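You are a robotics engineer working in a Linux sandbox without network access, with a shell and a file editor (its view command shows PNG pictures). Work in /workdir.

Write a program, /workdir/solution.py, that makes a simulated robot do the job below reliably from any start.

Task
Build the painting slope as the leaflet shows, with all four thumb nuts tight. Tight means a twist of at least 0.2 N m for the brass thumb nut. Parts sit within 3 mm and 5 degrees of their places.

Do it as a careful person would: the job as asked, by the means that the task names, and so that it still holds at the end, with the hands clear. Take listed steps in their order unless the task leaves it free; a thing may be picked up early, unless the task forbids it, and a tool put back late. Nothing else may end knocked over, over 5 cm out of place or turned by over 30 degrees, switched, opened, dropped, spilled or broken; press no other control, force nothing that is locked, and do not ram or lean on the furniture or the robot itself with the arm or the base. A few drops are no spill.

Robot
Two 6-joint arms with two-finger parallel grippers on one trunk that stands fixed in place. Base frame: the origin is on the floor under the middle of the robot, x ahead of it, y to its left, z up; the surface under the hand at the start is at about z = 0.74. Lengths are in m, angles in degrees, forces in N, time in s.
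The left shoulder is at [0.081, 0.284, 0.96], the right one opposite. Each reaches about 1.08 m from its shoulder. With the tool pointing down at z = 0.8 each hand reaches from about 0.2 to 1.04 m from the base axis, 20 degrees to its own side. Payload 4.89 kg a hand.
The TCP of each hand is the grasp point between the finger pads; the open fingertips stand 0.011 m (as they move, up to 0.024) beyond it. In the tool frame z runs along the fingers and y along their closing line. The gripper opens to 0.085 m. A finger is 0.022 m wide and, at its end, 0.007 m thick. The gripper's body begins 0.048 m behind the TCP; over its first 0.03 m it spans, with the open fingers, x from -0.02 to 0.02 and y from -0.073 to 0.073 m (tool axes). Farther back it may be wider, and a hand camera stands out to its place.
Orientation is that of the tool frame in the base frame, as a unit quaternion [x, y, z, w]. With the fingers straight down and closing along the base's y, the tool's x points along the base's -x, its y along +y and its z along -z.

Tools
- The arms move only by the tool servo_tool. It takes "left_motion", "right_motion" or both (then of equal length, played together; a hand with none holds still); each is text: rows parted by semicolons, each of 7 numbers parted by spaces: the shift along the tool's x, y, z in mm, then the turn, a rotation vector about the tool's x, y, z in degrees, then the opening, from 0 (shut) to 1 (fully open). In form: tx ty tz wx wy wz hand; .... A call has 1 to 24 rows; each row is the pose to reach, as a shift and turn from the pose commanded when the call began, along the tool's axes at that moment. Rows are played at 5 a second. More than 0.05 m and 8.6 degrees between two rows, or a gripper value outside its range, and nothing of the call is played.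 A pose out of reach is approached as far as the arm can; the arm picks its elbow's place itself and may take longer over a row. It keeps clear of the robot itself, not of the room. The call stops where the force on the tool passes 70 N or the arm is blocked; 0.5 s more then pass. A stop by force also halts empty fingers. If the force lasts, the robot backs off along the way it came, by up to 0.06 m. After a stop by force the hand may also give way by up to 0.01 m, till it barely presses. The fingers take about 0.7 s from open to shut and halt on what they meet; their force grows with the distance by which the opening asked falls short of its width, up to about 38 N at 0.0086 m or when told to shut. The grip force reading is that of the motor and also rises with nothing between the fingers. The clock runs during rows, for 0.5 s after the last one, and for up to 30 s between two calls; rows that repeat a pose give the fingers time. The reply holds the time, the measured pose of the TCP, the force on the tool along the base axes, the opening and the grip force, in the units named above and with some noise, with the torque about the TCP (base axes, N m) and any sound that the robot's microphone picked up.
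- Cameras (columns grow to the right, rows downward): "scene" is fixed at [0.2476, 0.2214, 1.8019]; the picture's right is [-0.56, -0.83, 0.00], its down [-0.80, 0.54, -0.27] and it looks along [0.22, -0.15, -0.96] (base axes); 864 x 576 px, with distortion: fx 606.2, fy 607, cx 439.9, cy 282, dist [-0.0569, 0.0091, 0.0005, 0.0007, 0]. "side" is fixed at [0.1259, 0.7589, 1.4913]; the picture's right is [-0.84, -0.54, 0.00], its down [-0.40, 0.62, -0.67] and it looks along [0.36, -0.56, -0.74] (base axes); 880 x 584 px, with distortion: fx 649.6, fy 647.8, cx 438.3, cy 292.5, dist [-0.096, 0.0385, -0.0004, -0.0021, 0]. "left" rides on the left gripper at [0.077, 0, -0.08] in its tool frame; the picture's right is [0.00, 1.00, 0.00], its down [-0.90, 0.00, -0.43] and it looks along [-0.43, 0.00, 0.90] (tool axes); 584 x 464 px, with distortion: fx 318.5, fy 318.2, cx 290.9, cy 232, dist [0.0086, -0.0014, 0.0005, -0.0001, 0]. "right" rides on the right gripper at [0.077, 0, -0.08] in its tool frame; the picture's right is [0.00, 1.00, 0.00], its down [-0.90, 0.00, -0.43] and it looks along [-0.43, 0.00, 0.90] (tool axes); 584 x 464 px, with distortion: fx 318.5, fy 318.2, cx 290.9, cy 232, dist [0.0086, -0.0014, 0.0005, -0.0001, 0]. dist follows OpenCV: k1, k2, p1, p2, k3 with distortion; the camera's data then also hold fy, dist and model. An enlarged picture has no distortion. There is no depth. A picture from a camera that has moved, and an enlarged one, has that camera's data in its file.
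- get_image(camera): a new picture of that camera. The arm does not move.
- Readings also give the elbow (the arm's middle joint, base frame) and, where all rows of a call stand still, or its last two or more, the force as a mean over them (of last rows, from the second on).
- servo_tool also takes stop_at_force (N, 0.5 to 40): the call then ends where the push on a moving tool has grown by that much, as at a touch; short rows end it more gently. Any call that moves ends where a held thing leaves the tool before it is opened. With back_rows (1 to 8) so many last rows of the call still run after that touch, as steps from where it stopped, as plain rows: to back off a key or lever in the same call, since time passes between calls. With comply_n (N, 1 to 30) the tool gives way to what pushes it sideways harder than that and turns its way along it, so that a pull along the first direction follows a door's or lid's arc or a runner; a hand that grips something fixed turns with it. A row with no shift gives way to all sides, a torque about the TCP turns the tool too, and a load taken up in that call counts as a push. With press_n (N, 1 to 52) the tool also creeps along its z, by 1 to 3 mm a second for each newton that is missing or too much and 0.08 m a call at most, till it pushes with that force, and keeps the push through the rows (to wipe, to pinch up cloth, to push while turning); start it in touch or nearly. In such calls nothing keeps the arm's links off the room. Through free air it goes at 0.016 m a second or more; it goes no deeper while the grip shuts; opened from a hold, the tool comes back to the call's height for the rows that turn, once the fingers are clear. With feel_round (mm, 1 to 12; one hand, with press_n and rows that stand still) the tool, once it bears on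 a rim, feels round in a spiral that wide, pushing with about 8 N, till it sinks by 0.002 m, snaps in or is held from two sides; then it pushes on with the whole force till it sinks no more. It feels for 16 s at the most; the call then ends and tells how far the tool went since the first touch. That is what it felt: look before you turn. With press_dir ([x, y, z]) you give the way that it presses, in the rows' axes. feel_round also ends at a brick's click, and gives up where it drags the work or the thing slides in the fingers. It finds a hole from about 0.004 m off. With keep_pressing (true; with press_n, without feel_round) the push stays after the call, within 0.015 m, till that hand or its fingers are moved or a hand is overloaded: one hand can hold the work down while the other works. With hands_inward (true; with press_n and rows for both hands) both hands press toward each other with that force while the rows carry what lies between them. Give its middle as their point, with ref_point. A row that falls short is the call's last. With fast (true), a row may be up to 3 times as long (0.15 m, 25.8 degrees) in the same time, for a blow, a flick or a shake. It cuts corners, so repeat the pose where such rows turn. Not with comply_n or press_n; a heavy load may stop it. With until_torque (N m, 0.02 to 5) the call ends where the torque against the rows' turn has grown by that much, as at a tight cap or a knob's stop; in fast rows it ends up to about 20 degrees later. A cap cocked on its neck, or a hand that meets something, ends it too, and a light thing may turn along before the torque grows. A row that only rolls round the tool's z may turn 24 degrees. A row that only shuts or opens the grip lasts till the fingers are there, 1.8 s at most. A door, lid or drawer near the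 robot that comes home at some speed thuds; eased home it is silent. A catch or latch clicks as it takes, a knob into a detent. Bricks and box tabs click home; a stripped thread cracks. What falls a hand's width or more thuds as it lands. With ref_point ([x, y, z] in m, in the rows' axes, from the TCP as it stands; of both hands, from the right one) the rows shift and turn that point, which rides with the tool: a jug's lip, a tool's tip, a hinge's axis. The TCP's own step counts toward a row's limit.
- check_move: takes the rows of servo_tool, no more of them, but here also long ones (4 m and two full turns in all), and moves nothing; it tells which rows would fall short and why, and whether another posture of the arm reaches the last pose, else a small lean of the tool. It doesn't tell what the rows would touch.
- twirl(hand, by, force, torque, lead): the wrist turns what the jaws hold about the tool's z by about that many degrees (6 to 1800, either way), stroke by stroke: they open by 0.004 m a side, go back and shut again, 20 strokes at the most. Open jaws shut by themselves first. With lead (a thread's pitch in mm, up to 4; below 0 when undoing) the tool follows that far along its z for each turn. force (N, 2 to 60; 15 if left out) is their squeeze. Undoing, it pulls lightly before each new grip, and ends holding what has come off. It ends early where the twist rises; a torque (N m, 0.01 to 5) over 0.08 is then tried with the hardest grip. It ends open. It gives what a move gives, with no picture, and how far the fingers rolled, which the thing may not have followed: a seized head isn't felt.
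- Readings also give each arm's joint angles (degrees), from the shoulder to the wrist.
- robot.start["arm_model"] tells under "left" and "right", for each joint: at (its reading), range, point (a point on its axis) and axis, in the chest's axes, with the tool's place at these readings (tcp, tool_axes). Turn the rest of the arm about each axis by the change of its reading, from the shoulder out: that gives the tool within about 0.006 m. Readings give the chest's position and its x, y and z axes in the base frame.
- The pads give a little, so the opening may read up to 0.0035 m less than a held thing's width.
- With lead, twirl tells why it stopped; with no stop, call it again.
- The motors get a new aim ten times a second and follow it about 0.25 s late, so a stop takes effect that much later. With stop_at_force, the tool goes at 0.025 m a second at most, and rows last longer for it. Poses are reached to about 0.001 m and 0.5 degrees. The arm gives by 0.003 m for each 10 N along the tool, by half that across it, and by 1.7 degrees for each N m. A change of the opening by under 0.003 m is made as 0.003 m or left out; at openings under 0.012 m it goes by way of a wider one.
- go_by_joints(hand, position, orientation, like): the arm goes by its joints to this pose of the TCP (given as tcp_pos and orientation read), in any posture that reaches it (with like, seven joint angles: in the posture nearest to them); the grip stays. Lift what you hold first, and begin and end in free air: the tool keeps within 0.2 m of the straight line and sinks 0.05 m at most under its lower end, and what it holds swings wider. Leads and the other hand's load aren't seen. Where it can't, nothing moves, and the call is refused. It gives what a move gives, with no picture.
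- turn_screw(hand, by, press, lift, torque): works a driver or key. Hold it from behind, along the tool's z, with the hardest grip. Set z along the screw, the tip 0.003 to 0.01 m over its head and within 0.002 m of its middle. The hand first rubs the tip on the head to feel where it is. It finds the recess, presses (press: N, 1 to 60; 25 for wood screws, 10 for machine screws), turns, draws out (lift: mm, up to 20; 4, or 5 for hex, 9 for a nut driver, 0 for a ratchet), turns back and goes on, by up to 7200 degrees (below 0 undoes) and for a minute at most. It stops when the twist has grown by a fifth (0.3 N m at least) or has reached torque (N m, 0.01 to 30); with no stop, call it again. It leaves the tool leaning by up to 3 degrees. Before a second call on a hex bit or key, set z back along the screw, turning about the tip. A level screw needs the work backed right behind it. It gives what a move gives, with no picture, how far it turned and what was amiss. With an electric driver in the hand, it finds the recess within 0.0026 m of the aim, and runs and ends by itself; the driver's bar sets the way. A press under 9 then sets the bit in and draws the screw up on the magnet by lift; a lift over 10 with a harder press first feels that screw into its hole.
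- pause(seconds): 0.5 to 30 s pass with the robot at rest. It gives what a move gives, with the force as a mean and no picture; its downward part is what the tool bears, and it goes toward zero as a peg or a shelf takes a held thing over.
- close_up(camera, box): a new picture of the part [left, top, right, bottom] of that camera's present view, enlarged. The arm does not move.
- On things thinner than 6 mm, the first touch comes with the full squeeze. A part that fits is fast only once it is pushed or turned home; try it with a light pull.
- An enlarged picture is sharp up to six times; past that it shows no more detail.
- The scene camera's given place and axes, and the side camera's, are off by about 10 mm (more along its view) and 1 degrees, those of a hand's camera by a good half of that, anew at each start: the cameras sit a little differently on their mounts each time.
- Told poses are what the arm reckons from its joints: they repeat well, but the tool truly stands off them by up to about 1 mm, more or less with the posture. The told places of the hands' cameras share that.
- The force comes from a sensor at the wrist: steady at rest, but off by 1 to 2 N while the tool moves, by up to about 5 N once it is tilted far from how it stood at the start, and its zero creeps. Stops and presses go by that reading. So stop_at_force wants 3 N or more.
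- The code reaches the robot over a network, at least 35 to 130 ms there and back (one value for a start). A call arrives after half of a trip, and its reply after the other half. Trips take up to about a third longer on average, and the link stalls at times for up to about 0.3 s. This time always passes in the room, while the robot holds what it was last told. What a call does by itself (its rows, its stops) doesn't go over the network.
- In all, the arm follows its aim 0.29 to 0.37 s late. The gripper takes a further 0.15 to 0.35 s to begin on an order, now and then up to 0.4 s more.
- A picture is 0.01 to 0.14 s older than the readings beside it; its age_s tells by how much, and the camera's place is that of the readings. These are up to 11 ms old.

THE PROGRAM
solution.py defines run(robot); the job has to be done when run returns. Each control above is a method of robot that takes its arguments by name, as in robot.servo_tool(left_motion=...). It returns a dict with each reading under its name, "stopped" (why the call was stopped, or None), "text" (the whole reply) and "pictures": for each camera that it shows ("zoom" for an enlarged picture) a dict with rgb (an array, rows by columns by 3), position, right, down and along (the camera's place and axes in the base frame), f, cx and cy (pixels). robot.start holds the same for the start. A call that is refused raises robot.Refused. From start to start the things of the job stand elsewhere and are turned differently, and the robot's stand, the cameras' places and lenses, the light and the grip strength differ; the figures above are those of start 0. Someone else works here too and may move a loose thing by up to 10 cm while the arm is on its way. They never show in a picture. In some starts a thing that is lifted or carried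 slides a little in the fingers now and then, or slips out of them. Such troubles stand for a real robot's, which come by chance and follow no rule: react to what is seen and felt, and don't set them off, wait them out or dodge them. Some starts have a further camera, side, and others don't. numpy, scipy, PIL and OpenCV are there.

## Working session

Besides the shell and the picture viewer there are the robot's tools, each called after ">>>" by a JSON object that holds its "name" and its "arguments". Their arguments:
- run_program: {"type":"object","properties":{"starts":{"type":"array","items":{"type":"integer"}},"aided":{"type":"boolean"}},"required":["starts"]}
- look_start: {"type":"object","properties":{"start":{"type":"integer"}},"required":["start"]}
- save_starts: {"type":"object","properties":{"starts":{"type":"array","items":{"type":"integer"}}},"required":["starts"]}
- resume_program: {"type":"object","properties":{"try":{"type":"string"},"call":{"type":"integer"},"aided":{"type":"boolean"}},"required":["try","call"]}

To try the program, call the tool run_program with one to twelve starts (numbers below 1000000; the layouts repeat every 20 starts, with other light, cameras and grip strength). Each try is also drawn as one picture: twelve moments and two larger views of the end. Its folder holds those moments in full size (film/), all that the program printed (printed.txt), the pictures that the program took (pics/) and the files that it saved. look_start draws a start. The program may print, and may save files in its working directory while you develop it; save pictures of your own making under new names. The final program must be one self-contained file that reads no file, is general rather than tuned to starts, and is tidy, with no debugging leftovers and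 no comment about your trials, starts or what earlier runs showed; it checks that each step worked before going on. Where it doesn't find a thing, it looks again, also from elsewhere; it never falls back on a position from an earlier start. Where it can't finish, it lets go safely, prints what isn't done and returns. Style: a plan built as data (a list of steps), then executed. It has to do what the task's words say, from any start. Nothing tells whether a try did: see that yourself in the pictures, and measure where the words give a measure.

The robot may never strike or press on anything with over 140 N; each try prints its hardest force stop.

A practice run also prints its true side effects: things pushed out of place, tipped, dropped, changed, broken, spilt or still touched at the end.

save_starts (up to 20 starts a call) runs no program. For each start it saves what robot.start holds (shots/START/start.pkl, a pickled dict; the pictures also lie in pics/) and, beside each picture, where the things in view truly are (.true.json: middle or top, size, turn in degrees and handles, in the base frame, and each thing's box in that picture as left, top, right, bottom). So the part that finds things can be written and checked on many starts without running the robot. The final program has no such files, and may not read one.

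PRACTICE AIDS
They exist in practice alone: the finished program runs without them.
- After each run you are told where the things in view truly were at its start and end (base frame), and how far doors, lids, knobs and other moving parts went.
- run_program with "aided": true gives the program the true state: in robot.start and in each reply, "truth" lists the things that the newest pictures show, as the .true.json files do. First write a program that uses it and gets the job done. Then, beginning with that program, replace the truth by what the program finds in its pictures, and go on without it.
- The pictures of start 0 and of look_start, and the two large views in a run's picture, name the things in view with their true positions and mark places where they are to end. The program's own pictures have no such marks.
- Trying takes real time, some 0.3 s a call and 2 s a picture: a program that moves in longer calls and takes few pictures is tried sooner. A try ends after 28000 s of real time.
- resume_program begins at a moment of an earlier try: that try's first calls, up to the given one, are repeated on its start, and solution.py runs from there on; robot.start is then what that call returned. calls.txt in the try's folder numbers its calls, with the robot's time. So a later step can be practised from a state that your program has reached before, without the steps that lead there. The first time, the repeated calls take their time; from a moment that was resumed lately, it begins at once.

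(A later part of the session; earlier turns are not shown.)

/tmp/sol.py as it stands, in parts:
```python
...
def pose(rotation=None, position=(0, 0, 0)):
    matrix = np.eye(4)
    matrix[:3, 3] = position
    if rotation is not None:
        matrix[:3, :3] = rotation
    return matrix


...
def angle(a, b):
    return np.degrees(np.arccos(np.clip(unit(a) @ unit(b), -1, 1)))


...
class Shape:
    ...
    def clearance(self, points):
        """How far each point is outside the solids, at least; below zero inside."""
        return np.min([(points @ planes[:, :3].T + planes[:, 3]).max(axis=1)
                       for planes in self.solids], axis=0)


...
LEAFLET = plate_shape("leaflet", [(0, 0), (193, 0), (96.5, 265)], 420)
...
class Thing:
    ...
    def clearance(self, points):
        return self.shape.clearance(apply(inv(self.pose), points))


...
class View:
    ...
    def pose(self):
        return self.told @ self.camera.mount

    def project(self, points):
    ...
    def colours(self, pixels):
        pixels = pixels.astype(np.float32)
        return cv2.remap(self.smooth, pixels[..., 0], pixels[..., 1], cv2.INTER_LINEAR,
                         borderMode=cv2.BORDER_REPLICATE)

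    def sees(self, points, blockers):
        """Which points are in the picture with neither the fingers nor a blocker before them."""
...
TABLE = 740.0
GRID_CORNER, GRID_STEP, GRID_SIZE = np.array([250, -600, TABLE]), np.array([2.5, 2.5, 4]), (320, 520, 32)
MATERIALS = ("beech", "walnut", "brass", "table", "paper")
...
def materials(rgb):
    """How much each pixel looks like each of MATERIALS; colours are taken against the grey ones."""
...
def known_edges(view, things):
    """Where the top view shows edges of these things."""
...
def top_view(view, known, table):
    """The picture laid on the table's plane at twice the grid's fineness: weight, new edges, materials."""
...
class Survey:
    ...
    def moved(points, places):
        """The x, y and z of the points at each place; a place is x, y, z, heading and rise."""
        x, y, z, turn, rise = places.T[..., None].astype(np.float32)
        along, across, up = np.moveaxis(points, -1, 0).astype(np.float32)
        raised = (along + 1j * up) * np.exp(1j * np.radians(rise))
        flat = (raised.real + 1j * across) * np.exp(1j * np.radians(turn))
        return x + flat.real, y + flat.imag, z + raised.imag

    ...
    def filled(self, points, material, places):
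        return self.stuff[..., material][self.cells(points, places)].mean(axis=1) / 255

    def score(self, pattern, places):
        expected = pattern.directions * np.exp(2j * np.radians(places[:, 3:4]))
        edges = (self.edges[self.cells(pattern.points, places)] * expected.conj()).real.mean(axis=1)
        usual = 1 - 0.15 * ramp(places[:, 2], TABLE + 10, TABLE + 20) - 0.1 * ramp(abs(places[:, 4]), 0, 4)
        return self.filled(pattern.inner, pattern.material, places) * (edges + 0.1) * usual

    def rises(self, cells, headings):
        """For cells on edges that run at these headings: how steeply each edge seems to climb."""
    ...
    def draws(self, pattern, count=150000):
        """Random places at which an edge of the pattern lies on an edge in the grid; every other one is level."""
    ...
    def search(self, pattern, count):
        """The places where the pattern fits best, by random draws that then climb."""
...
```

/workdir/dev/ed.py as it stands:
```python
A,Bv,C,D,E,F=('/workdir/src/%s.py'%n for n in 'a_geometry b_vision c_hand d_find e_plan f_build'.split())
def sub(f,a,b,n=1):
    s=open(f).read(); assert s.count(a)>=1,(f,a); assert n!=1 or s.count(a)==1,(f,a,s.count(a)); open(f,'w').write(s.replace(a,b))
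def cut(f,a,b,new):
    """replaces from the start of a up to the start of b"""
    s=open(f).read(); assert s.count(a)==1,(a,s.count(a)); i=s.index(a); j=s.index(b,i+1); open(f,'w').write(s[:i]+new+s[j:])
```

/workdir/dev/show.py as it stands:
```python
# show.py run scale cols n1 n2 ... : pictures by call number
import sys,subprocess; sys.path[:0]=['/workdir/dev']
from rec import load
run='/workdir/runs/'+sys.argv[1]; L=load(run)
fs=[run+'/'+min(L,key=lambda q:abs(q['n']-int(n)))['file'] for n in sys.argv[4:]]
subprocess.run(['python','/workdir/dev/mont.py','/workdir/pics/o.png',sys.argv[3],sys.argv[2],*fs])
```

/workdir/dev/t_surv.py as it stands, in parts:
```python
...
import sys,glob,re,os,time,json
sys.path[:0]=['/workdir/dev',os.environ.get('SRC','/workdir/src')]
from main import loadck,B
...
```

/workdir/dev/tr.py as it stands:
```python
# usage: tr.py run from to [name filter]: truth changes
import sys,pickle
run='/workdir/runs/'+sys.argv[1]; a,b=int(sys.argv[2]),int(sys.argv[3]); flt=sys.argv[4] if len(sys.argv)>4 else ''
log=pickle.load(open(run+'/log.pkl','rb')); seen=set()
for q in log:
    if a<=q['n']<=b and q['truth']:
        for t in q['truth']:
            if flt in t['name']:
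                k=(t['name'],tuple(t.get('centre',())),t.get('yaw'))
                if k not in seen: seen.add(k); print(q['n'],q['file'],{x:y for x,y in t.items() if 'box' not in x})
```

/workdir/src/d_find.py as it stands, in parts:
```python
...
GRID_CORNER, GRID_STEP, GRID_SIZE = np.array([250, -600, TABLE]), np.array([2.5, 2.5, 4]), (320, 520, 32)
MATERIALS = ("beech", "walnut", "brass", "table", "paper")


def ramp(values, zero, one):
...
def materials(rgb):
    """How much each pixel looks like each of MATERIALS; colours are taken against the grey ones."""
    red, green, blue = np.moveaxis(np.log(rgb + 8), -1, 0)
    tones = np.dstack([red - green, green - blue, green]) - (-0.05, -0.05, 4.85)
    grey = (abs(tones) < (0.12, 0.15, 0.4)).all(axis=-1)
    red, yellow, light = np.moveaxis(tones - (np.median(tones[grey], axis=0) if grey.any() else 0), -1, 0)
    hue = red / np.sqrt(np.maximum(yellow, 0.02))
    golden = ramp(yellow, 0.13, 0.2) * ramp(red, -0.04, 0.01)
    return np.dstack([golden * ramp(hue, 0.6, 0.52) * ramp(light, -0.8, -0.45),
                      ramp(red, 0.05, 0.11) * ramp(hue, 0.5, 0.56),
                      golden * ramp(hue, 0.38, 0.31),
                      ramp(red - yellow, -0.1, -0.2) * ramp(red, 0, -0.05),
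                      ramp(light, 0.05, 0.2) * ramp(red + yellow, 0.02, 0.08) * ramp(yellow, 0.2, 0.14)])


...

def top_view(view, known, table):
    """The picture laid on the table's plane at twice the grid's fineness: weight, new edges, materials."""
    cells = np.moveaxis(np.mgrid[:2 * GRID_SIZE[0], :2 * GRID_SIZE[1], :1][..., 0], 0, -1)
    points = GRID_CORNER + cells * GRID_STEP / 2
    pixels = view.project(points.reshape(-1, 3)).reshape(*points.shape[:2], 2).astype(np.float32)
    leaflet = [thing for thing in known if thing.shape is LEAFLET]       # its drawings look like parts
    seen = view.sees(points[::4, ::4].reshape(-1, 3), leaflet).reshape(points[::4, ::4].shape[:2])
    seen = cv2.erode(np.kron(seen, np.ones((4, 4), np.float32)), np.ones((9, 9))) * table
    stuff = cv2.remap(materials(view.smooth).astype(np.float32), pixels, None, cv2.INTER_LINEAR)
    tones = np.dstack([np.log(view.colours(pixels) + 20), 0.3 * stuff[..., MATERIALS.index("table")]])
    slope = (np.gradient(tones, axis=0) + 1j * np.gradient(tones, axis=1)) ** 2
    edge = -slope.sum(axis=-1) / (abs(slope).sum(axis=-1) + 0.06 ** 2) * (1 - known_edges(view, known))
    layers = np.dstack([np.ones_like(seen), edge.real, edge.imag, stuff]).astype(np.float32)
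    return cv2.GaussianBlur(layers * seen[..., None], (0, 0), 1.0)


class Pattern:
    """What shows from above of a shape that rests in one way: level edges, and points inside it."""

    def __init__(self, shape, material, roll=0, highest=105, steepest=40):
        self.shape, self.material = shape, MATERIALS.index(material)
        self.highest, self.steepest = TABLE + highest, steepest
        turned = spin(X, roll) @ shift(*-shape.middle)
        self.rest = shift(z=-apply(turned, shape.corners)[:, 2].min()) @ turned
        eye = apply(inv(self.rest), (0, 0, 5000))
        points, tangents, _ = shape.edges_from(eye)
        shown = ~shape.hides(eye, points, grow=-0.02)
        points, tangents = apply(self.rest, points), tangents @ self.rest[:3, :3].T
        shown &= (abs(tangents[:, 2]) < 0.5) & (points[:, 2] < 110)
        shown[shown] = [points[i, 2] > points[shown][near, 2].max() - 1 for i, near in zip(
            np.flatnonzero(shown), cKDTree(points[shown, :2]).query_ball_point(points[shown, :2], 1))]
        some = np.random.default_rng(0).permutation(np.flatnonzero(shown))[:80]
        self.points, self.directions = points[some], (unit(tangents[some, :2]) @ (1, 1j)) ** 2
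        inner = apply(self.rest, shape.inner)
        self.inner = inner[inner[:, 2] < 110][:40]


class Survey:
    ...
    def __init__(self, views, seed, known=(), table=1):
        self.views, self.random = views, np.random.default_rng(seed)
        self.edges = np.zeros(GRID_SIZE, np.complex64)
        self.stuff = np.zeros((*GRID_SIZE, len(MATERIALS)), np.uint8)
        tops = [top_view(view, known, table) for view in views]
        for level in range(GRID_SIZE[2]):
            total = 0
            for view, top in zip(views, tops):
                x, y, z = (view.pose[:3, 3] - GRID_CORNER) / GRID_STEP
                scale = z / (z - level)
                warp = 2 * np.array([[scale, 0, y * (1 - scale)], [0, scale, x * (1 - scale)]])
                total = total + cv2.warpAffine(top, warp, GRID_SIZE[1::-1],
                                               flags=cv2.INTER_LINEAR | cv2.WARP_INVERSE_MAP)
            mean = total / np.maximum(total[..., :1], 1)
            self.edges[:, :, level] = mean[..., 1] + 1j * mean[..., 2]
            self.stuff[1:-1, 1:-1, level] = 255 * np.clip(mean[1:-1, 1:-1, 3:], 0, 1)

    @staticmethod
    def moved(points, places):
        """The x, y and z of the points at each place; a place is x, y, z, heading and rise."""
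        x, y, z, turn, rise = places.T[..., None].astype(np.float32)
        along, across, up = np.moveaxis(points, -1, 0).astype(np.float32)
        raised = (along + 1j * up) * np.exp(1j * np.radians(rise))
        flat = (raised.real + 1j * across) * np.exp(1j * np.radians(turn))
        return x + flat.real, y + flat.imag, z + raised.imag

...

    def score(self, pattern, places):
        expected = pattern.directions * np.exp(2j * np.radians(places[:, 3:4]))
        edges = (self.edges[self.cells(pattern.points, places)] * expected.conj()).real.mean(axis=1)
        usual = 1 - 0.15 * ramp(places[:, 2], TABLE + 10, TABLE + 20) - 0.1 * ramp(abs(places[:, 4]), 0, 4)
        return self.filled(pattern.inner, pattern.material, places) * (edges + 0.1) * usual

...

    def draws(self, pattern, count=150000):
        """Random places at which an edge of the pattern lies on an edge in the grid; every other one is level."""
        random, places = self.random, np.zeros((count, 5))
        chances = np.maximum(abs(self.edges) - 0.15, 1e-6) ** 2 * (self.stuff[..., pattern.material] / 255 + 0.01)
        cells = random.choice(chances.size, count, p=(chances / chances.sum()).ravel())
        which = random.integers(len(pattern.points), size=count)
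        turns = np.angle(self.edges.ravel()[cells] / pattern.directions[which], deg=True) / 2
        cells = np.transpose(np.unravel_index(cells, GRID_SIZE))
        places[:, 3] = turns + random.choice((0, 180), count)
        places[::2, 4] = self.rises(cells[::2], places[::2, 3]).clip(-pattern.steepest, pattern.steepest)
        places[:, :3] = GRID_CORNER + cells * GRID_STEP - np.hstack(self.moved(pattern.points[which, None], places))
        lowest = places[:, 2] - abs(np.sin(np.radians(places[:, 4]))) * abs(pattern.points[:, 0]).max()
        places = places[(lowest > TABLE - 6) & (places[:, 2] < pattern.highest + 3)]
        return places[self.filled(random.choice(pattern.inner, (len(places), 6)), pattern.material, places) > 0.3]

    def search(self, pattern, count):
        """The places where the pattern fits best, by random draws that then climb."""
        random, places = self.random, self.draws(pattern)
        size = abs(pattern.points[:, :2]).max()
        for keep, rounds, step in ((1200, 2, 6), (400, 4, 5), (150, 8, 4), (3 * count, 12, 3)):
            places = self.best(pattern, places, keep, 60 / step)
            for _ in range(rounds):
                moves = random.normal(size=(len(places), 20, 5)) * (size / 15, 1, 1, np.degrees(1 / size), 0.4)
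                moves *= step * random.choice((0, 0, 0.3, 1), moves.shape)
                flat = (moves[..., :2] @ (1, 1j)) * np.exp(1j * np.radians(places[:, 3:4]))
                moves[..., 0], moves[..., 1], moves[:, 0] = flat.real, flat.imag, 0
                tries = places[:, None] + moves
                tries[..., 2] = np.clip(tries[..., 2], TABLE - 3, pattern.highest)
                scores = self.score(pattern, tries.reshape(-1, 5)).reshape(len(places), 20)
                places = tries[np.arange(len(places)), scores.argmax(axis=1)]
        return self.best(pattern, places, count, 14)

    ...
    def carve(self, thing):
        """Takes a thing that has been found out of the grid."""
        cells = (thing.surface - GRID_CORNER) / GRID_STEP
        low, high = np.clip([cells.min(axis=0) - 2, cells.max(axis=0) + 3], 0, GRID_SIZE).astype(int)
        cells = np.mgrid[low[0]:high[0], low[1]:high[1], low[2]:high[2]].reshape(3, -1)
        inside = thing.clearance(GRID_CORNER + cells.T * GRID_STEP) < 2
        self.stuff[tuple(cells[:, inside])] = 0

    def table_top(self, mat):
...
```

```bash
cd /workdir && cat src/b_vision.py; cat runs/027_start300/pics/068_right.json; ls runs/027_start300/pics | tr '\n' ' '
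```

```text
from a_geometry import *  # build: drop


# ---------------------------------------------------------------- pictures and edge fitting

@dataclass(eq=False)
class Thing:
    shape: Shape
    pose: np.ndarray
    doubted: int = 0         # how often a close look has shown it to be of no use

    @property
    def middle(self):
        return apply(self.pose, self.shape.middle)

    @property
    def surface(self):
        return apply(self.pose, self.shape.surface)

    def clearance(self, points):
        return self.shape.clearance(apply(inv(self.pose), points))


def distance(a, b, far=40.0):
    """How near two things come to each other, up to far."""
    least = far
    surfaces = a.surface, b.surface
    for points, other, box in ((surfaces[0], b, surfaces[1]), (surfaces[1], a, surfaces[0])):
        near = points[((points > box.min(axis=0) - far) & (points < box.max(axis=0) + far)).all(axis=1)]
        if len(near):
            least = min(least, other.clearance(near).min())
    return least


class Camera:
    """A camera, with the correction from the pose that it is told to have to its true one."""

    def __init__(self, name):
        self.name, self.mount = name, np.eye(4)


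class View:
    """One picture. gripper is the hand that carried the camera, if any."""

    def __init__(self, camera, picture, gripper=None):
        self.camera, self.gripper = camera, gripper
        self.rgb = picture["rgb"]
        self.smooth = cv2.GaussianBlur(self.rgb.astype(np.float32), (0, 0), 0.7)
        self.size = np.array(self.rgb.shape[1::-1])
        self.focal = np.array([picture["f"], picture.get("fy", picture["f"])])
        self.centre = np.array([picture["cx"], picture["cy"]]) - 0.5
        self.lens = np.array(picture.get("dist", np.zeros(5)), float)
        axes = Rotation.from_matrix(np.c_[picture["right"], picture["down"], picture["along"]])
        self.told = pose(axes.as_matrix(), np.array(picture["position"]) * 1000)

    @property
    def pose(self):
        return self.told @ self.camera.mount

    def project(self, points):
        local = apply(inv(self.pose), points)
        x, y = np.clip(local[:, :2] / np.maximum(local[:, 2:], 1e-3), -1.5, 1.5).T
        k1, k2, p1, p2, k3 = self.lens
        r = x * x + y * y
        swell = 1 + r * (k1 + r * (k2 + r * k3))
        return np.c_[x * swell + 2 * p1 * x * y + p2 * (r + 2 * x * x),
                     y * swell + p1 * (r + 2 * y * y) + 2 * p2 * x * y] * self.focal + self.centre

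    def inside(self, pixels, border=3):
        return ((pixels > border) & (pixels < self.size - 1 - border)).all(axis=-1)

    def colours(self, pixels):
        pixels = pixels.astype(np.float32)
        return cv2.remap(self.smooth, pixels[..., 0], pixels[..., 1], cv2.INTER_LINEAR,
                         borderMode=cv2.BORDER_REPLICATE)

    def sees(self, points, blockers):
        """Which points are in the picture with neither the fingers nor a blocker before them."""
        seen = self.inside(self.project(points))
        eye = self.pose[:3, 3]
        hiders = [(thing, -0.15) for thing in blockers] + ([(self.gripper, 1.2)] if self.gripper else [])
        for thing, grow in hiders:
            if seen.any():
                back = inv(thing.pose)
                seen[seen] = ~thing.shape.hides(apply(back, eye), apply(back, points[seen]), grow)
        return seen


@dataclass
class Edges:
    """What pictures show across a thing's edges, one row for each point on them."""
    offsets: np.ndarray      # pixels from the expected edge to the best few edges found
    strengths: np.ndarray    # how sharp those are, 0 to 1
    slopes: np.ndarray       # pixels for each unit of twist of the thing, then of the camera's mount
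    noise: np.ndarray        # pixels by which a true edge may be off
    scales: np.ndarray       # pixels for each mm
    marks: np.ndarray        # whether the point is on a hole, slot or peg


def merged(points, tangents, pixels, along, scales):
    """Which edge points run so close beside a nearer edge that the picture shows only that one."""
    a, b = cKDTree(pixels).query_pairs(4 + 3.5 * scales.max(), output_type="ndarray").T
    step = pixels[b] - pixels[a]
    close = ((abs(step[:, 0] * along[a, 1] - step[:, 1] * along[a, 0]) < 4)
             & (abs((tangents[a] * tangents[b]).sum(axis=1)) > 0.999)
             & (norm(np.cross(points[b] - points[a], tangents[a]), axis=1) > 7))
    return np.isin(np.arange(len(points)), np.where(scales[a] < scales[b], a, b)[close])


def find_edges(thing, view, blockers, reach):
    """Searches the picture up to reach (mm) to both sides of each visible edge of the thing."""
    eye = view.pose[:3, 3]
    local, tangents, marks = thing.shape.edges_from(apply(inv(thing.pose), eye))
    points = apply(thing.pose, local)
    pixels = view.project(points)
    along = view.project(apply(thing.pose, local + 0.1 * tangents)) - pixels
    scales = view.focal[0] / norm(points - eye, axis=1)
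    keep = view.sees(points, [thing, *blockers]) & (norm(along, axis=1) > 0.025 * scales)
    if not keep.any():
        return None
    along = unit(along)
    keep[keep] = ~merged(local[keep], tangents[keep], pixels[keep], along[keep], scales[keep])
    points, pixels, along, scales, marks = (column[keep] for column in (points, pixels, along, scales, marks))
    across = np.c_[-along[:, 1], along[:, 0]]
    limits = np.clip(reach * scales, 1.5, 40)
    steps = np.arange(-np.ceil(limits.max()) - 1, np.ceil(limits.max()) + 1.1, 0.5)
    line = pixels[:, None] + across[:, None] * steps[:, None]
    sideways = (along * np.clip(0.6 * scales, 0.5, 2.5)[:, None])[:, None]
    profile = sum(view.colours(line + k * sideways) for k in (-1, -0.5, 0, 0.5, 1)) / 5
    contrast = norm(profile[:, 2:] - profile[:, :-2], axis=2) * view.inside(line[:, 1:-1], 1)
    before, middle, after = contrast[:, :-2], contrast[:, 1:-1], contrast[:, 2:]
    places = steps[2:-2] + 0.25 * (before - after) / np.minimum(before - 2 * middle + after, -1e-6)
    peaks = np.where((middle > before) & (middle >= after) & (abs(places) < limits[:, None]), middle, 0)
    best = np.argsort(-peaks, axis=1)[:, :4]
    peaks, offsets = np.take_along_axis(peaks, best, 1), np.take_along_axis(places, best, 1)
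    strengths = np.clip((peaks - 2.5) / 9, 0, 1)
    gradient = np.stack([((view.project(points + 0.1 * axis) - pixels) * across).sum(axis=1) / 0.1
                         for axis in (X, Y, Z)], axis=1)
    slopes = []
    for holder, sign in ((thing.pose, 1), (view.pose, -1)):
        pull = sign * gradient @ holder[:3, :3]
        slopes += [pull, np.radians(np.cross(apply(inv(holder), points), pull))]
    return Edges(np.where(strengths > 0, offsets, 1e3), strengths, np.hstack(slopes),
                 np.hypot(0.35, 0.12 * scales), scales, marks)


def gather_edges(thing, views, blockers, reach):
    found = [edges for edges in (find_edges(thing, view, blockers, reach) for view in views) if edges]
    if found:
        return Edges(*(np.concatenate(column) for column in zip(*(vars(e).values() for e in found))))


def agreement(edges, twists, blur):
    """For each twist and point: how well a found edge agrees, and how far off that edge is."""
    misses = edges.offsets - (twists @ edges.slopes.T)[..., None]
    width = np.hypot(edges.noise, blur * edges.scales)[:, None]
    fits = edges.strengths / (1 + (misses / (2 * width)) ** 2) ** 2
    best = fits.argmax(axis=-1)[..., None]
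    return np.take_along_axis(fits, best, -1)[..., 0], np.take_along_axis(misses, best, -1)[..., 0]


def settle(edges, twist, so_far, spread, blurs):
    """Robust least squares for the twist, which with so_far should stay within spread of zero."""
    for blur in blurs:
        weights, misses = agreement(edges, twist, blur)
        weights = weights / (edges.noise ** 2 + (blur * edges.scales) ** 2) / 8
        information = edges.slopes.T @ (weights[:, None] * edges.slopes) + np.diag(spread ** -2.0)
        twist = twist + np.linalg.solve(information, edges.slopes.T @ (weights * misses)
                                        - (so_far + twist) / spread ** 2)
    return twist


@dataclass
class Fit:
    pose: np.ndarray
    score: float = 0.0       # the share of the visible edges that the pictures show
    marks: float = 0.0       # the same for holes, slots and pegs alone; 1 if none is in view
    count: int = 0


def fit(shape, guess, views, spread, blockers=(), mount_spread=None):
    """The pose near guess that fits the pictures; spread is the guess's error along its own axes.

    With mount_spread the mount of the views' camera is corrected as well.
    """
    thing, camera = Thing(shape, guess), views[0].camera
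    first_mount = camera.mount
    spread = np.r_[spread, np.full(6, 1e-6) if mount_spread is None else mount_spread].astype(float)
    reach, random = None, np.random.default_rng(0)
    for final in (False, False, False, True):
        if reach is None:
            lever = np.radians(norm(shape.corners, axis=1).max())
            reach = 2.0 * norm(np.r_[spread[:3], spread[6:9]], np.inf) + 1.5 * lever * spread[5] + 0.5
            edges = gather_edges(thing, views, blockers, reach)
            if edges is None:
                return Fit(guess)
            few = Edges(*(column[::1 + len(column) // 250] for column in vars(edges).values()))
            draws = np.r_[np.zeros((1, 12)), random.normal(size=(600, 12)) * spread]
            draws = draws[np.argsort(-agreement(few, draws, reach / 10)[0].sum(axis=1))[:8]]
            blurs = np.repeat(np.geomspace(reach / 8, 0.1, 5), 2)
            draws = np.array([settle(few, draw, np.zeros(12), spread, blurs) for draw in draws])
            merit = agreement(few, draws, 0.1)[0].mean(axis=1) - 0.004 * ((draws / spread) ** 2).sum(axis=1)
            twist = draws[merit.argmax()]
        else:
            edges = gather_edges(thing, views, blockers, 1.5)
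            if edges is None:
                return Fit(guess)
            so_far = np.r_[to_twist(inv(guess) @ thing.pose), to_twist(inv(first_mount) @ camera.mount)]
            blurs = (0, 0, 0) if final else (0.3, 0.3, 0.15, 0.15, 0, 0)
            twist = settle(edges, np.zeros(12), so_far, spread, blurs)
        thing.pose = thing.pose @ from_twist(twist[:6])
        if mount_spread is not None:
            camera.mount = camera.mount @ from_twist(twist[6:])
    weights, misses = agreement(edges, twist, 0)
    shown = (weights > 0.03) / (1 + (misses / (2.2 * edges.noise)) ** 4)
    return Fit(thing.pose, shown.mean(), shown[edges.marks].mean() if edges.marks.any() else 1.0, len(shown))
{"position": [0.5327, -0.0802, 0.9876], "right": [-0.9851, 0.1717, -0.0012], "down": [0.1299, 0.75, 0.6486], "along": [0.1123, 0.6388, -0.7611], "f": 318.5, "cx": 290.9, "cy": 232.0, "fy": 318.2, "dist": [0.0086, -0.0014, 0.0005, -0.0001, 0], "model": "radial", "age_s": 0.027}000_left.json 000_left.png 000_right.json 000_right.png 000_scene.json 000_scene.png 000_side.json 000_side.png 006_right.json 006_right.png 009_right.json 009_right.png 011_right.json 011_right.png 014_right.json 014_right.png 018_left.json 018_left.png 020_left.json 020_left.png 023_left.json 023_left.png 025_left.json 025_left.png 028_left.json 028_left.png 030_left.json 030_left.png 033_left.json 033_left.png 035_left.json 035_left.png 037_left.json 037_left.png 040_left.json 040_left.png 042_left.json 042_left.png 045_left.json 045_left.png 051_right.json 051_right.png 053_right.json 053_right.png 056_right.json 056_right.png 058_right.json 058_right.png 060_right.json 060_right.png 063_right.json 063_right.png 065_right.json 065_right.png 068_right.json 068_right.png 
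```

```bash
cd /workdir && cat src/a_geometry.py
```

```text
"""Builds the painting slope: cheeks, tie bar, slats, rails and thumb nuts, in the leaflet's order.

Lengths are in mm and angles in degrees; a pose is a 4 x 4 matrix in the robot's base frame.
Parts are found in overview pictures, measured by fitting their edges in hand camera pictures,
set in under force stops, and checked in their places before the next step begins.
"""
import contextlib
import functools
import itertools
import re
from dataclasses import dataclass

import cv2
import numpy as np
from scipy.spatial import ConvexHull, cKDTree
from scipy.spatial.transform import Rotation

inv, norm = np.linalg.inv, np.linalg.norm
X, Y, Z = np.eye(3)


# ---------------------------------------------------------------- poses

def pose(rotation=None, position=(0, 0, 0)):
    matrix = np.eye(4)
    matrix[:3, 3] = position
    if rotation is not None:
        matrix[:3, :3] = rotation
    return matrix


def shift(x=0.0, y=0.0, z=0.0):
    return pose(None, (x, y, z))


def spin(axis, degrees):
    return pose(Rotation.from_rotvec(np.asarray(axis) * degrees, degrees=True).as_matrix())


def from_twist(twist):
    """The pose that is a shift (three numbers) and a rotation vector (three more) away."""
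    return pose(Rotation.from_rotvec(twist[3:], degrees=True).as_matrix(), twist[:3])


def to_twist(matrix):
    return np.r_[matrix[:3, 3], Rotation.from_matrix(matrix[:3, :3]).as_rotvec(degrees=True)]


def apart(a, b):
    """Distance and angle between two poses."""
    twist = to_twist(inv(a) @ b)
    return norm(twist[:3]), norm(twist[3:])


def alike(a, b, limit):
    return max(apart(a, b)) < limit


def apply(matrix, points):
    return np.asarray(points, float) @ matrix[:3, :3].T + matrix[:3, 3]


def unit(vectors):
    return vectors / np.maximum(norm(vectors, axis=-1, keepdims=True), 1e-9)


def heading(vector):
    return np.degrees(np.arctan2(vector[1], vector[0]))


def angle(a, b):
    return np.degrees(np.arccos(np.clip(unit(a) @ unit(b), -1, 1)))


def frame(x_axis, z_axis, position=(0, 0, 0)):
    """The pose with this z axis and its x axis as near to x_axis as that allows."""
    z_axis = unit(np.asarray(z_axis, float))
    y_axis = unit(np.cross(z_axis, x_axis))
    return pose(np.c_[np.cross(y_axis, z_axis), y_axis, z_axis], position)


def circle(centre, axis, radius, count):
    across = frame(X if abs(axis[0]) < 0.9 else Y, axis)[:3, :2].T
    turns = np.linspace(0, 2 * np.pi, count, endpoint=False)
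    return centre + radius * np.c_[np.cos(turns), np.sin(turns)] @ across


def corners(xs, ys, zs):
    return np.array(list(itertools.product(xs, ys, zs)), float)


# ---------------------------------------------------------------- shapes

class Shape:
    """A rigid thing: edges and round posts to look for, and the convex solids that it fills."""

    def __init__(self, name=""):
        self.name = name
        self.points = self.tangents = self.corners = np.zeros((0, 3))
        self.marks = np.zeros(0, bool)
        self.posts, self.solids = [], []

    def trace(self, points, tangents, mark=False):
        self.points = np.r_[self.points, points]
        self.tangents = np.r_[self.tangents, np.broadcast_to(tangents, points.shape)]
        self.marks = np.r_[self.marks, np.full(len(points), mark)]

    def edge(self, a, b, mark=False):
        a, b = np.array(a, float), np.array(b, float)
        length = norm(b - a)
        if length > 4:
            places = np.linspace(1.8, length - 1.8, int(3 + length / 6))
            self.trace(a + np.outer(places, unit(b - a)), unit(b - a), mark)

    def outline(self, points, mark=False):
        for a, b in zip(points, np.roll(points, -1, axis=0)):
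            self.edge(a, b, mark)

    def ring(self, centre, axis, radius, mark=False):
        points = circle(np.array(centre, float), axis, radius, int(10 + 2.5 * radius))
        self.trace(points, unit(np.cross(axis, points - centre)), mark)

    def solid(self, points):
        points = np.array(points, float)
        self.corners = np.r_[self.corners, points]
        self.solids.append(np.unique(ConvexHull(points).equations.round(5), axis=0))

    def plate(self, profile, thickness, pieces=None):
        """A profile in x and z, drawn out along y; pieces are its convex parts."""
        faces = [[(x, side * thickness / 2, z) for x, z in profile] for side in (-1, 1)]
        for face in faces:
            self.outline(face)
        for a, b in zip(*faces):
            self.edge(a, b)
        for piece in pieces or [profile]:
            self.solid([(x, side * thickness / 2, z) for x, z in piece for side in (-1, 1)])

    def post(self, foot, axis, length, radius):
        foot = np.array(foot, float)
        self.posts.append((foot, axis, length, radius))
        self.solid(np.r_[circle(foot, axis, radius, 10),
                         circle(foot + axis * length, axis, radius, 10)])

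    def add(self, other, place):
        """Takes in another shape that stands at this place."""
        turned = place[:3, :3].T
        self.points = np.r_[self.points, apply(place, other.points)]
        self.tangents = np.r_[self.tangents, other.tangents @ turned]
        self.marks = np.r_[self.marks, other.marks]
        self.corners = np.r_[self.corners, apply(place, other.corners)]
        self.posts += [(apply(place, foot), axis @ turned, *size) for foot, axis, *size in other.posts]
        self.solids += [planes @ inv(place) for planes in other.solids]

    @property
    def surface(self):
        return np.r_[self.points, self.corners]

    @property
    def middle(self):
        return (self.corners.min(axis=0) + self.corners.max(axis=0)) / 2

    def inner(self):
        """Points at random a little under the surface."""
        points = np.random.default_rng(0).uniform(self.corners.min(axis=0), self.corners.max(axis=0), (20000, 3))
        depths = -self.clearance(points)
        return points[(depths > 1.5) & (depths < 5)][:200]

    def edges_from(self, eye):
        """Points, tangents and marks of all edges, with the posts' outlines as seen from eye."""
        points, tangents = [self.points], [self.tangents]
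        for foot, axis, length, radius in self.posts:
            toward = eye - foot - axis * ((eye - foot) @ axis)
            lean = radius / max(norm(toward), radius)
            places = np.linspace(1, length - 1.5, int(3 + length / 4))
            if lean < 0.4:
                for side in (-1, 1):
                    out = lean * unit(toward) + side * np.sqrt(1 - lean ** 2) * np.cross(axis, unit(toward))
                    points.append(foot + radius * out + np.outer(places, axis))
                    tangents.append(np.tile(axis, (len(places), 1)))
        points, tangents = np.concatenate(points), np.concatenate(tangents)
        return points, tangents, np.r_[self.marks, np.zeros(len(points) - len(self.marks), bool)]

    def hides(self, eye, points, grow=-0.15):
        """Which of the points the solids hide from eye."""
        hidden = np.zeros(len(points), bool)
        for planes in self.solids:
            outside = planes[:, :3] @ eye + planes[:, 3] - grow
            rate = (points - eye) @ planes[:, :3].T
            crossing = -outside / np.where(abs(rate) < 1e-9, 1e-9, rate)
            enters = np.where(rate < 0, crossing, 0).max(axis=1)
            leaves = np.where(rate >= 0, crossing, 1).min(axis=1)
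            hidden |= enters < np.minimum(leaves, 1)
        return hidden

    def clearance(self, points):
        """How far each point is outside the solids, at least; below zero inside."""
        return np.min([(points @ planes[:, :3].T + planes[:, 3]).max(axis=1)
                       for planes in self.solids], axis=0)


def rectangle(left, right, low, high):
    return [(left, low), (right, low), (right, high), (left, high)]


SLOPE = 15.0
SPAN = 90.0                      # from the middle of a bar to each cheek
BAR_END = 115.0
TENON_X, TENON_LENGTH = 55.0, 11.0
LOW_SEAT, SLOPE_END, CHEEK_END = 16.0, 68.0, 96.0
NOTCH_X, NOTCH_FLOOR = 13.15, 21.8
PEG_XS, PEG_LENGTH = 26.27 * np.arange(-2, 3), 7.7
STUD_X = 82.0
PEG_AXIS = spin(Y, -SLOPE)[:3, 2]


def cheek_height(x):
    return LOW_SEAT + (np.clip(x, -SLOPE_END, SLOPE_END) + SLOPE_END) * np.tan(np.radians(SLOPE))


STUD_TOPS = {-STUD_X: LOW_SEAT + 36.5, STUD_X: cheek_height(STUD_X) + 24.5}


def base_shape():
    """Origin in the middle of the top face, x up the slope."""
    shape = Shape("base")
    shape.plate(rectangle(-105, 105, -18, 0), 240)
    for x, y, z in corners((-TENON_X, TENON_X), (-SPAN, SPAN), (0,)):
        shape.outline([(x + a, y + b, z) for a, b in rectangle(-15.3, 15.3, -5.3, 5.3)], mark=True)
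    return shape


def cheek_shape():
    """Origin in the middle of the underside, x toward the high end."""
    shape = Shape("cheek")
    left, right = NOTCH_X - 5.3, NOTCH_X + 5.3
    top = {x: (x, cheek_height(x)) for x in (-CHEEK_END, -SLOPE_END, left, right, SLOPE_END, CHEEK_END)}
    shape.plate([(-CHEEK_END, 0), (CHEEK_END, 0), top[CHEEK_END], top[SLOPE_END], top[right],
                 (right, NOTCH_FLOOR), (left, NOTCH_FLOOR), top[left], top[-SLOPE_END], top[-CHEEK_END]], 14,
                [rectangle(-CHEEK_END, CHEEK_END, 0, LOW_SEAT), rectangle(left - 1, right + 1, 0, NOTCH_FLOOR),
                 [(-SLOPE_END, 0), (left, 0), top[left], top[-SLOPE_END]],
                 [(right, 0), (CHEEK_END, 0), top[CHEEK_END], top[SLOPE_END], top[right]]])
    for x in (-TENON_X, TENON_X):
        shape.plate(rectangle(x - 15, x + 15, -TENON_LENGTH, 0), 10)
    for x in PEG_XS:
        foot = np.array([x, 0, cheek_height(x)])
        shape.post(foot, PEG_AXIS, PEG_LENGTH, 2.92)
        shape.ring(foot, PEG_AXIS, 2.92)
        shape.ring(foot + PEG_AXIS * (PEG_LENGTH - 0.8), PEG_AXIS, 2.92, mark=True)
    for x, stud_top in STUD_TOPS.items():
        shape.post((x, 0, cheek_height(x)), Z, stud_top - cheek_height(x), 2.92)
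        shape.ring((x, 0, stud_top - 0.8), Z, 2.92)
    return shape


def tie_shape():
    """Origin in the middle, x along it, the notches open toward -z."""
    shape = Shape("tie bar")
    inner, outer = SPAN - 7.3, SPAN + 7.3
    half = [(inner, -12), (inner, 0), (outer, 0), (outer, -12), (BAR_END, -12), (BAR_END, 12)]
    shape.plate(half + [(-x, z) for x, z in half[::-1]], 10,
                [rectangle(-BAR_END, BAR_END, 0, 12), rectangle(-inner, inner, -12, 12),
                 rectangle(outer, BAR_END, -12, 12), rectangle(-BAR_END, -outer, -12, 12)])
    return shape


def bar_shape(name, width, thickness, hole):
    """Origin in the middle, x along it, the holes along z."""
    shape = Shape(name)
    shape.plate(rectangle(-BAR_END, BAR_END, -thickness / 2, thickness / 2), width)
    for centre in corners((-SPAN, SPAN), (0,), (-thickness / 2, thickness / 2)):
        shape.ring(centre, Z, hole / 2, mark=True)
    return shape


def nut_shape():
    """Origin in the middle of the knurled wheel, the boss toward -z."""
    shape = Shape("nut")
    shape.post((0, 0, -5), Z, 10, 12.8)
    shape.post((0, 0, -9), Z, 4, 8)
    for z, radius in ((5, 12.3), (-4.55, 12.7), (-9, 8)):
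        shape.ring((0, 0, z), Z, radius)
    for z in (5, -9):
        shape.ring((0, 0, z), Z, 3.25, mark=True)
    return shape


def plate_shape(name, profile, length):
    shape = Shape(name)
    shape.plate(profile, length)
    return shape


BASE, CHEEK, TIE, NUT = base_shape(), cheek_shape(), tie_shape(), nut_shape()
SLAT = bar_shape("slat", 20, 9, 6.8)
RAIL = bar_shape("thin rail", 24, 12, 7.0)
LEDGE = bar_shape("thick ledge", 24, 24, 7.0)
MAT = plate_shape("mat", rectangle(-175, 175, -9, 0), 760)
LEAFLET = plate_shape("leaflet", [(0, 0), (193, 0), (96.5, 265)], 420)


def symmetries(shape):
    """The turns after which a part is the same as before."""
    if shape is NUT:
        return [spin(Z, turn) for turn in range(0, 360, 15)]
    return [np.eye(4), spin(Z, 180), spin(X, 180), spin(Y, 180)][:{CHEEK: 1, TIE: 2}.get(shape, 4)]


def fingertip(gap):
    """How far the fingertips stand beyond the TCP: they swing on parallel links."""
    return np.sqrt(57.5 ** 2 - (gap / 2 - 5.7) ** 2) - 33.0


def finger_shape(gap):
    """The fingers and their links in the tool frame, when they are this far apart."""
    shape = Shape("fingers")
    face, tip = gap / 2, fingertip(gap)
    for side in (-1, 1):
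        flip = np.array([1, side, 1])
        shape.solid(corners((-11, 11), (face, face + 7), (tip - 37.5, tip)) * flip)
        shape.solid(np.r_[corners((-7.5, 7.5), (face + 6, face + 13), (tip - 6,)),
                          corners((-7.5, 7.5), (face + 6, face + 16), (tip - 10, tip - 38))] * flip)
        shape.solid(corners((-14, 14), (face + 1.5, face + 31), (tip - 57, tip - 39)) * flip)
        shape.solid(np.r_[corners((-19.5, 19.5), (face + 1.5, face + 13), (tip - 39, tip - 50)),
                          corners((-19.5, 19.5), (5, 20), (-80,))] * flip)
        shape.solid(np.r_[corners((-14, 14), (face + 20, face + 31), (tip - 46,)),
                          corners((-14, 14), (30, face + 38), (-80,))] * flip)
    return shape


@functools.cache
def hand_shape(gap):
    """The fingers with the gripper's body, its camera and the wrist."""
    shape = finger_shape(gap)
    shape.solid(np.r_[corners((-20, 20), (-45, 45), (-48,)), corners((-38, 38), (-45, 45), (-80, -150))])
    shape.solid(corners((55, 100), (-22, 22), (-72, -130)))
    shape.solid(corners((-70, -35), (-25, 25), (-80, -130)))
    shape.post((0, 0, -150), -Z, 150, 55)
    return shape
```

```bash
cd /workdir && grep -n "\.rgb\|\.smooth" src/*.py dev/draw.py dev/show.py dev/tr.py dev/t_surv.py | cut -c1-150; cat > /tmp/e1.py <<'E'
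import sys; sys.path.insert(0,'/workdir/dev')
from ed import *
sub(Bv,'''        self.rgb = picture["rgb"]
        self.smooth = cv2.GaussianBlur(self.rgb.astype(np.float32), (0, 0), 0.7)
        self.size = np.array(self.rgb.shape[1::-1])
''','''        self.rgb = picture["rgb"]  # build: drop
        self.smooth = cv2.GaussianBlur(picture["rgb"].astype(np.uint16) * 256, (0, 0), 0.7)
        self.size = np.array(self.smooth.shape[1::-1])
''')
sub(Bv,'''                         borderMode=cv2.BORDER_REPLICATE)''','''                         borderMode=cv2.BORDER_REPLICATE) / np.float32(256)''')
cut(D,'def top_view(','class Pattern','''def top_view(view, known, table):
    """The picture laid on the table's plane at twice the grid's fineness: weight, new edges, materials.

    The layers are bytes; edges are shifted up by half their range.
    """
    first_row = GRID_CORNER + np.outer(np.arange(2 * GRID_SIZE[1]), Y) * GRID_STEP / 2
    rows = np.outer(np.arange(2 * GRID_SIZE[0]), X) * GRID_STEP / 2
    pixels = np.array([view.project(first_row + row).astype(np.float32) for row in rows])
    points = first_row[::4] + rows[::4, None]
    leaflet = [thing for thing in known if thing.shape is LEAFLET]       # its drawings look like parts
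    seen = view.sees(points.reshape(-1, 3), leaflet).reshape(points.shape[:2])
    seen = cv2.erode(np.kron(seen, np.ones((4, 4), np.float32)), np.ones((9, 9))) * table
    stuff = cv2.remap(materials(view.smooth / np.float32(256)), pixels, None, cv2.INTER_LINEAR)
    slope = steepness = 0
    for tone in (*cv2.split(np.log(view.colours(pixels) + 20)), 0.3 * stuff[..., MATERIALS.index("table")]):
        square = (np.gradient(tone, axis=0) + 1j * np.gradient(tone, axis=1)) ** 2
        slope, steepness = slope + square, steepness + abs(square)
    edge = -slope / (steepness + 0.06 ** 2) * (1 - known_edges(view, known))
    return np.dstack([cv2.convertScaleAbs(cv2.GaussianBlur(layer * seen, (0, 0), 1.0), alpha=254)
                      for layer in (1, (1 + edge.real) / 2, (1 + edge.imag) / 2, *np.moveaxis(stuff, -1, 0))])


''')
sub(D,'''    tones = np.dstack([red - green, green - blue, green]) - (-0.05, -0.05, 4.85)''','''    tones = np.dstack([red - green + 0.05, green - blue + 0.05, green - 4.85])''')
cut(D,'''            total = 0
''','''    @staticmethod''','''            total = np.zeros((*GRID_SIZE[:2], 3 + len(MATERIALS)), np.float32)
            for view, top in zip(views, tops):
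                x, y, z = (view.pose[:3, 3] - GRID_CORNER) / GRID_STEP
                scale = z / (z - level)
                warp = 2 * np.array([[scale, 0, y * (1 - scale)], [0, scale, x * (1 - scale)]])
                total += cv2.warpAffine(top, warp, GRID_SIZE[1::-1], flags=cv2.INTER_LINEAR | cv2.WARP_INVERSE_MAP)
            total /= np.maximum(total[..., :1], 254)
            self.edges[:, :, level] = 2 * (total[..., 1] + 1j * total[..., 2]) - (1 + 1j) * total[..., 0]
            self.stuff[1:-1, 1:-1, level] = 255 * np.clip(total[1:-1, 1:-1, 3:], 0, 1)

''')
sub(D,'''    def score(self, pattern, places):
''','''    def score(self, pattern, places):
        if len(places) > BATCH:
            return np.concatenate([self.score(pattern, part) for part in np.array_split(places, 2)])
''')
sub(D,'''MATERIALS = ("beech", "walnut", "brass", "table", "paper")
''','''MATERIALS = ("beech", "walnut", "brass", "table", "paper")
BATCH = 5000                     # places that are worked on at once, to spare memory
''')
cut(D,'    def draws(','    def search(','''    def draws(self, pattern, cells):
        """Random places at which an edge of the pattern lies on these cells' edges; every other one is level."""
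        random, places = self.random, np.zeros((len(cells), 5))
        which = random.integers(len(pattern.points), size=len(cells))
        turns = np.angle(self.edges[tuple(cells.T)] / pattern.directions[which], deg=True) / 2
        places[:, 3] = turns + random.choice((0, 180), len(cells))
        places[::2, 4] = self.rises(cells[::2], places[::2, 3]).clip(-pattern.steepest, pattern.steepest)
        places[:, :3] = GRID_CORNER + cells * GRID_STEP - np.hstack(self.moved(pattern.points[which, None], places))
        lowest = places[:, 2] - abs(np.sin(np.radians(places[:, 4]))) * abs(pattern.points[:, 0]).max()
        places = places[(lowest > TABLE - 6) & (places[:, 2] < pattern.highest + 3)]
        return places[self.filled(random.choice(pattern.inner, (len(places), 6)), pattern.material, places) > 0.3]

    def edge_cells(self, material, batches=30):
        """Batches of random cells, most of them on sharp edges of things of the material."""
        sharp = np.array([abs(row) > 0.15 for row in self.edges])
        sharp[0, 0] = True
        chances = (abs(self.edges[sharp]) - 0.15) ** 2 * (self.stuff[..., material][sharp] / 255 + 0.01)
        cells = self.random.choice(np.flatnonzero(sharp), (batches, BATCH), p=chances / chances.sum())
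        return np.stack(np.unravel_index(cells, GRID_SIZE), axis=-1)

''')
sub(D,'''        random, places = self.random, self.draws(pattern)
        size = abs(pattern.points[:, :2]).max()
''','''        random, size = self.random, abs(pattern.points[:, :2]).max()
        places = np.concatenate([self.draws(pattern, cells) for cells in self.edge_cells(pattern.material)])
''')
sub(D,'''        cells = np.mgrid[low[0]:high[0], low[1]:high[1], low[2]:high[2]].reshape(3, -1)
        inside = thing.clearance(GRID_CORNER + cells.T * GRID_STEP) < 2
        self.stuff[tuple(cells[:, inside])] = 0
''','''        for level in range(low[2], high[2]):
            cells = np.mgrid[low[0]:high[0], low[1]:high[1], level:level + 1].reshape(3, -1)
            inside = thing.clearance(GRID_CORNER + cells.T * GRID_STEP) < 2
            self.stuff[tuple(cells[:, inside])] = 0
''')
E
python /tmp/e1.py; python dev/t_mem.py runs/027_start300; TM=1 python dev/t_mem.py runs/027_start300 | grep -v loose
```

```text
src/b_vision.py:47:        self.rgb = picture["rgb"]
src/b_vision.py:48:        self.smooth = cv2.GaussianBlur(self.rgb.astype(np.float32), (0, 0), 0.7)
src/b_vision.py:49:        self.size = np.array(self.rgb.shape[1::-1])
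src/b_vision.py:74:        return cv2.remap(self.smooth, pixels[..., 0], pixels[..., 1], cv2.INTER_LINEAR,
src/d_find.py:50:    stuff = cv2.remap(materials(view.smooth).astype(np.float32), pixels, None, cv2.INTER_LINEAR)
dev/draw.py:6:    im=cv2.resize(view.rgb,None,fx=scale,fy=scale,interpolation=cv2.INTER_CUBIC)
imported rss 85 peak 87
views rss 146 peak 145
True rss 201 peak 310
left 0.9423352038246244 rss 201 peak 310
right 0.9362455502464958 rss 201 peak 310
rss 237 peak 317
  loose cheek [ 550.27 -125.28  792.59] 0.18 -0.08
  loose cheek [550.16 -70.36 792.56] 0.38 -0.01
  loose slat [540.36 316.8  752.92] 0.22 0.04
  loose slat [539.81 366.18 752.57] 0.8 -179.96
  loose slat [540.35 267.79 752.84] 0.12 0.03
  loose slat [539.92 415.45 752.  ] 0.09 -179.95
  loose slat [460.65 486.67 752.47] 0.89 170.78
  loose tie bar [ 550.04 -175.52  760.57] 0.1 179.98
  loose thin rail [321.23 246.25 751.1 ] 24.06 -91.87
  loose thick ledge [415.14 104.78 761.04] 0.87 89.97
  loose nut [ 661.06 -214.42  755.17] 1.45 -0.0
  loose nut [ 530.27 -230.58  755.84] 0.44 -95.61
  loose nut [ 348.34 -138.48  755.31] 3.2 -0.05
  loose nut [ 400.31 -230.31  755.73] 3.2 -0.03
True rss 221 peak 358 cpu 28.2
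imported rss 85 peak 88
views rss 146 peak 146
   __init__ at 0 +165 MB
   score at 69 +6 MB
   score at 70 +14 MB
   fit at 69 +12 MB
True rss 219 peak 319
left 0.9423352038246244 rss 219 peak 319
right 0.9362455502464958 rss 219 peak 319
rss 207 peak 319
   __init__ at 0 +208 MB
True rss 232 peak 372 cpu 45.8
```

```bash
cd /workdir && (python dev/t_surv.py 022 > /tmp/b22.txt 2>&1 &) ; FIRST=1 timeout 560 python dev/t_surv.py 021 > /tmp/b21.txt 2>&1; cat /tmp/b21.txt; cat /tmp/b22.txt
```

```text
021_start103 0 16 16s  
021_start104 0 16 17s  
021_start105 0 16 16s  
021_start106 0 16 18s  
021_start108 0 16 22s  
021_start109 0 16 19s  
021_start110 0 16 17s  
021_start15 0 16 20s  
022_start100 97 16 11s  
022_start100 175 16 23s   MISS[thin rail [322.0, 246.0, 751.0] tilt 27] false[tie bar [328.0, 255.0, 802.0]]
022_start100 313 16 12s  
022_start100 368 16 9s  
022_start100 480 16 12s  
022_start100 538 16 10s  
022_start100 726 16 9s  
022_start101 96 16 18s   MISS[nut [446.0, -258.0, 752.0] tilt 49] false[nut [992.0, -306.0, 754.0]]
022_start101 215 16 18s  
022_start101 318 16 14s  
```

```bash
cd /workdir && (SRC=/tmp/src_v6 python dev/t_surv.py 022 > /tmp/b22_old.txt 2>&1 &) ; sleep 570; grep -c . /tmp/b22.txt /tmp/b22_old.txt; grep -h "MISS\|false\|undone" /tmp/b22.txt; echo; grep -h "MISS\|false\|undone" /tmp/b22_old.txt
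```

```text
/tmp/b22.txt:46
/tmp/b22_old.txt:33
022_start100 175 16 23s   MISS[thin rail [322.0, 246.0, 751.0] tilt 27] false[tie bar [328.0, 255.0, 802.0]]
022_start101 96 16 18s   MISS[nut [446.0, -258.0, 752.0] tilt 49] false[nut [992.0, -306.0, 754.0]]
022_start101 698 16 18s   MISS[nut [445.0, -258.0, 751.0] tilt 46] false[nut [988.0, -305.0, 754.0]]
022_start114 457 16 12s   MISS[slat [727.0, 129.0, 812.0] tilt 92] false[slat [708.0, -489.0, 754.0]]
022_start114 537 16 16s   MISS[slat [727.0, 129.0, 812.0] tilt 92] false[slat [699.0, -492.0, 751.0]]
022_start114 616 16 20s   MISS[slat [727.0, 129.0, 812.0] tilt 92] false[slat [694.0, -459.0, 818.0]]
022_start114 693 16 18s   MISS[slat [727.0, 129.0, 812.0] tilt 92] false[slat [705.0, -490.0, 752.0]]
022_start114 735 16 15s   MISS[slat [727.0, 129.0, 812.0] tilt 92] false[slat [719.0, -491.0, 753.0]]
022_start114 777 16 16s   MISS[slat [727.0, 129.0, 812.0] tilt 92] false[slat [706.0, -502.0, 748.0]]
022_start114 818 16 11s   MISS[slat [727.0, 129.0, 812.0] tilt 92] false[slat [706.0, -500.0, 750.0]]
022_start114 859 16 16s   MISS[slat [727.0, 129.0, 812.0] tilt 92] false[slat [721.0, -492.0, 751.0]]
022_start114 903 16 16s   MISS[slat [727.0, 129.0, 812.0] tilt 92] false[slat [722.0, -457.0, 824.0]]
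022_start116 224 16 10s   MISS[slat [717.0, 268.0, 792.0] tilt 19] false[slat [698.0, -441.0, 752.0]]

022_start101 571 16 20s   MISS[nut [445.0, -258.0, 752.0] tilt 48] false[nut [802.0, -488.0, 750.0]]
022_start114 378 16 15s   MISS[slat [687.0, 161.0, 811.0] tilt 20] false[slat [701.0, -457.0, 824.0]]
```

```bash
cd /workdir && sleep 200; paste <(cut -c1-60 /tmp/b22.txt) <(cut -c1-90 /tmp/b22_old.txt) | column -t -s$'\t'
```

```text
bash: column: command not found
```

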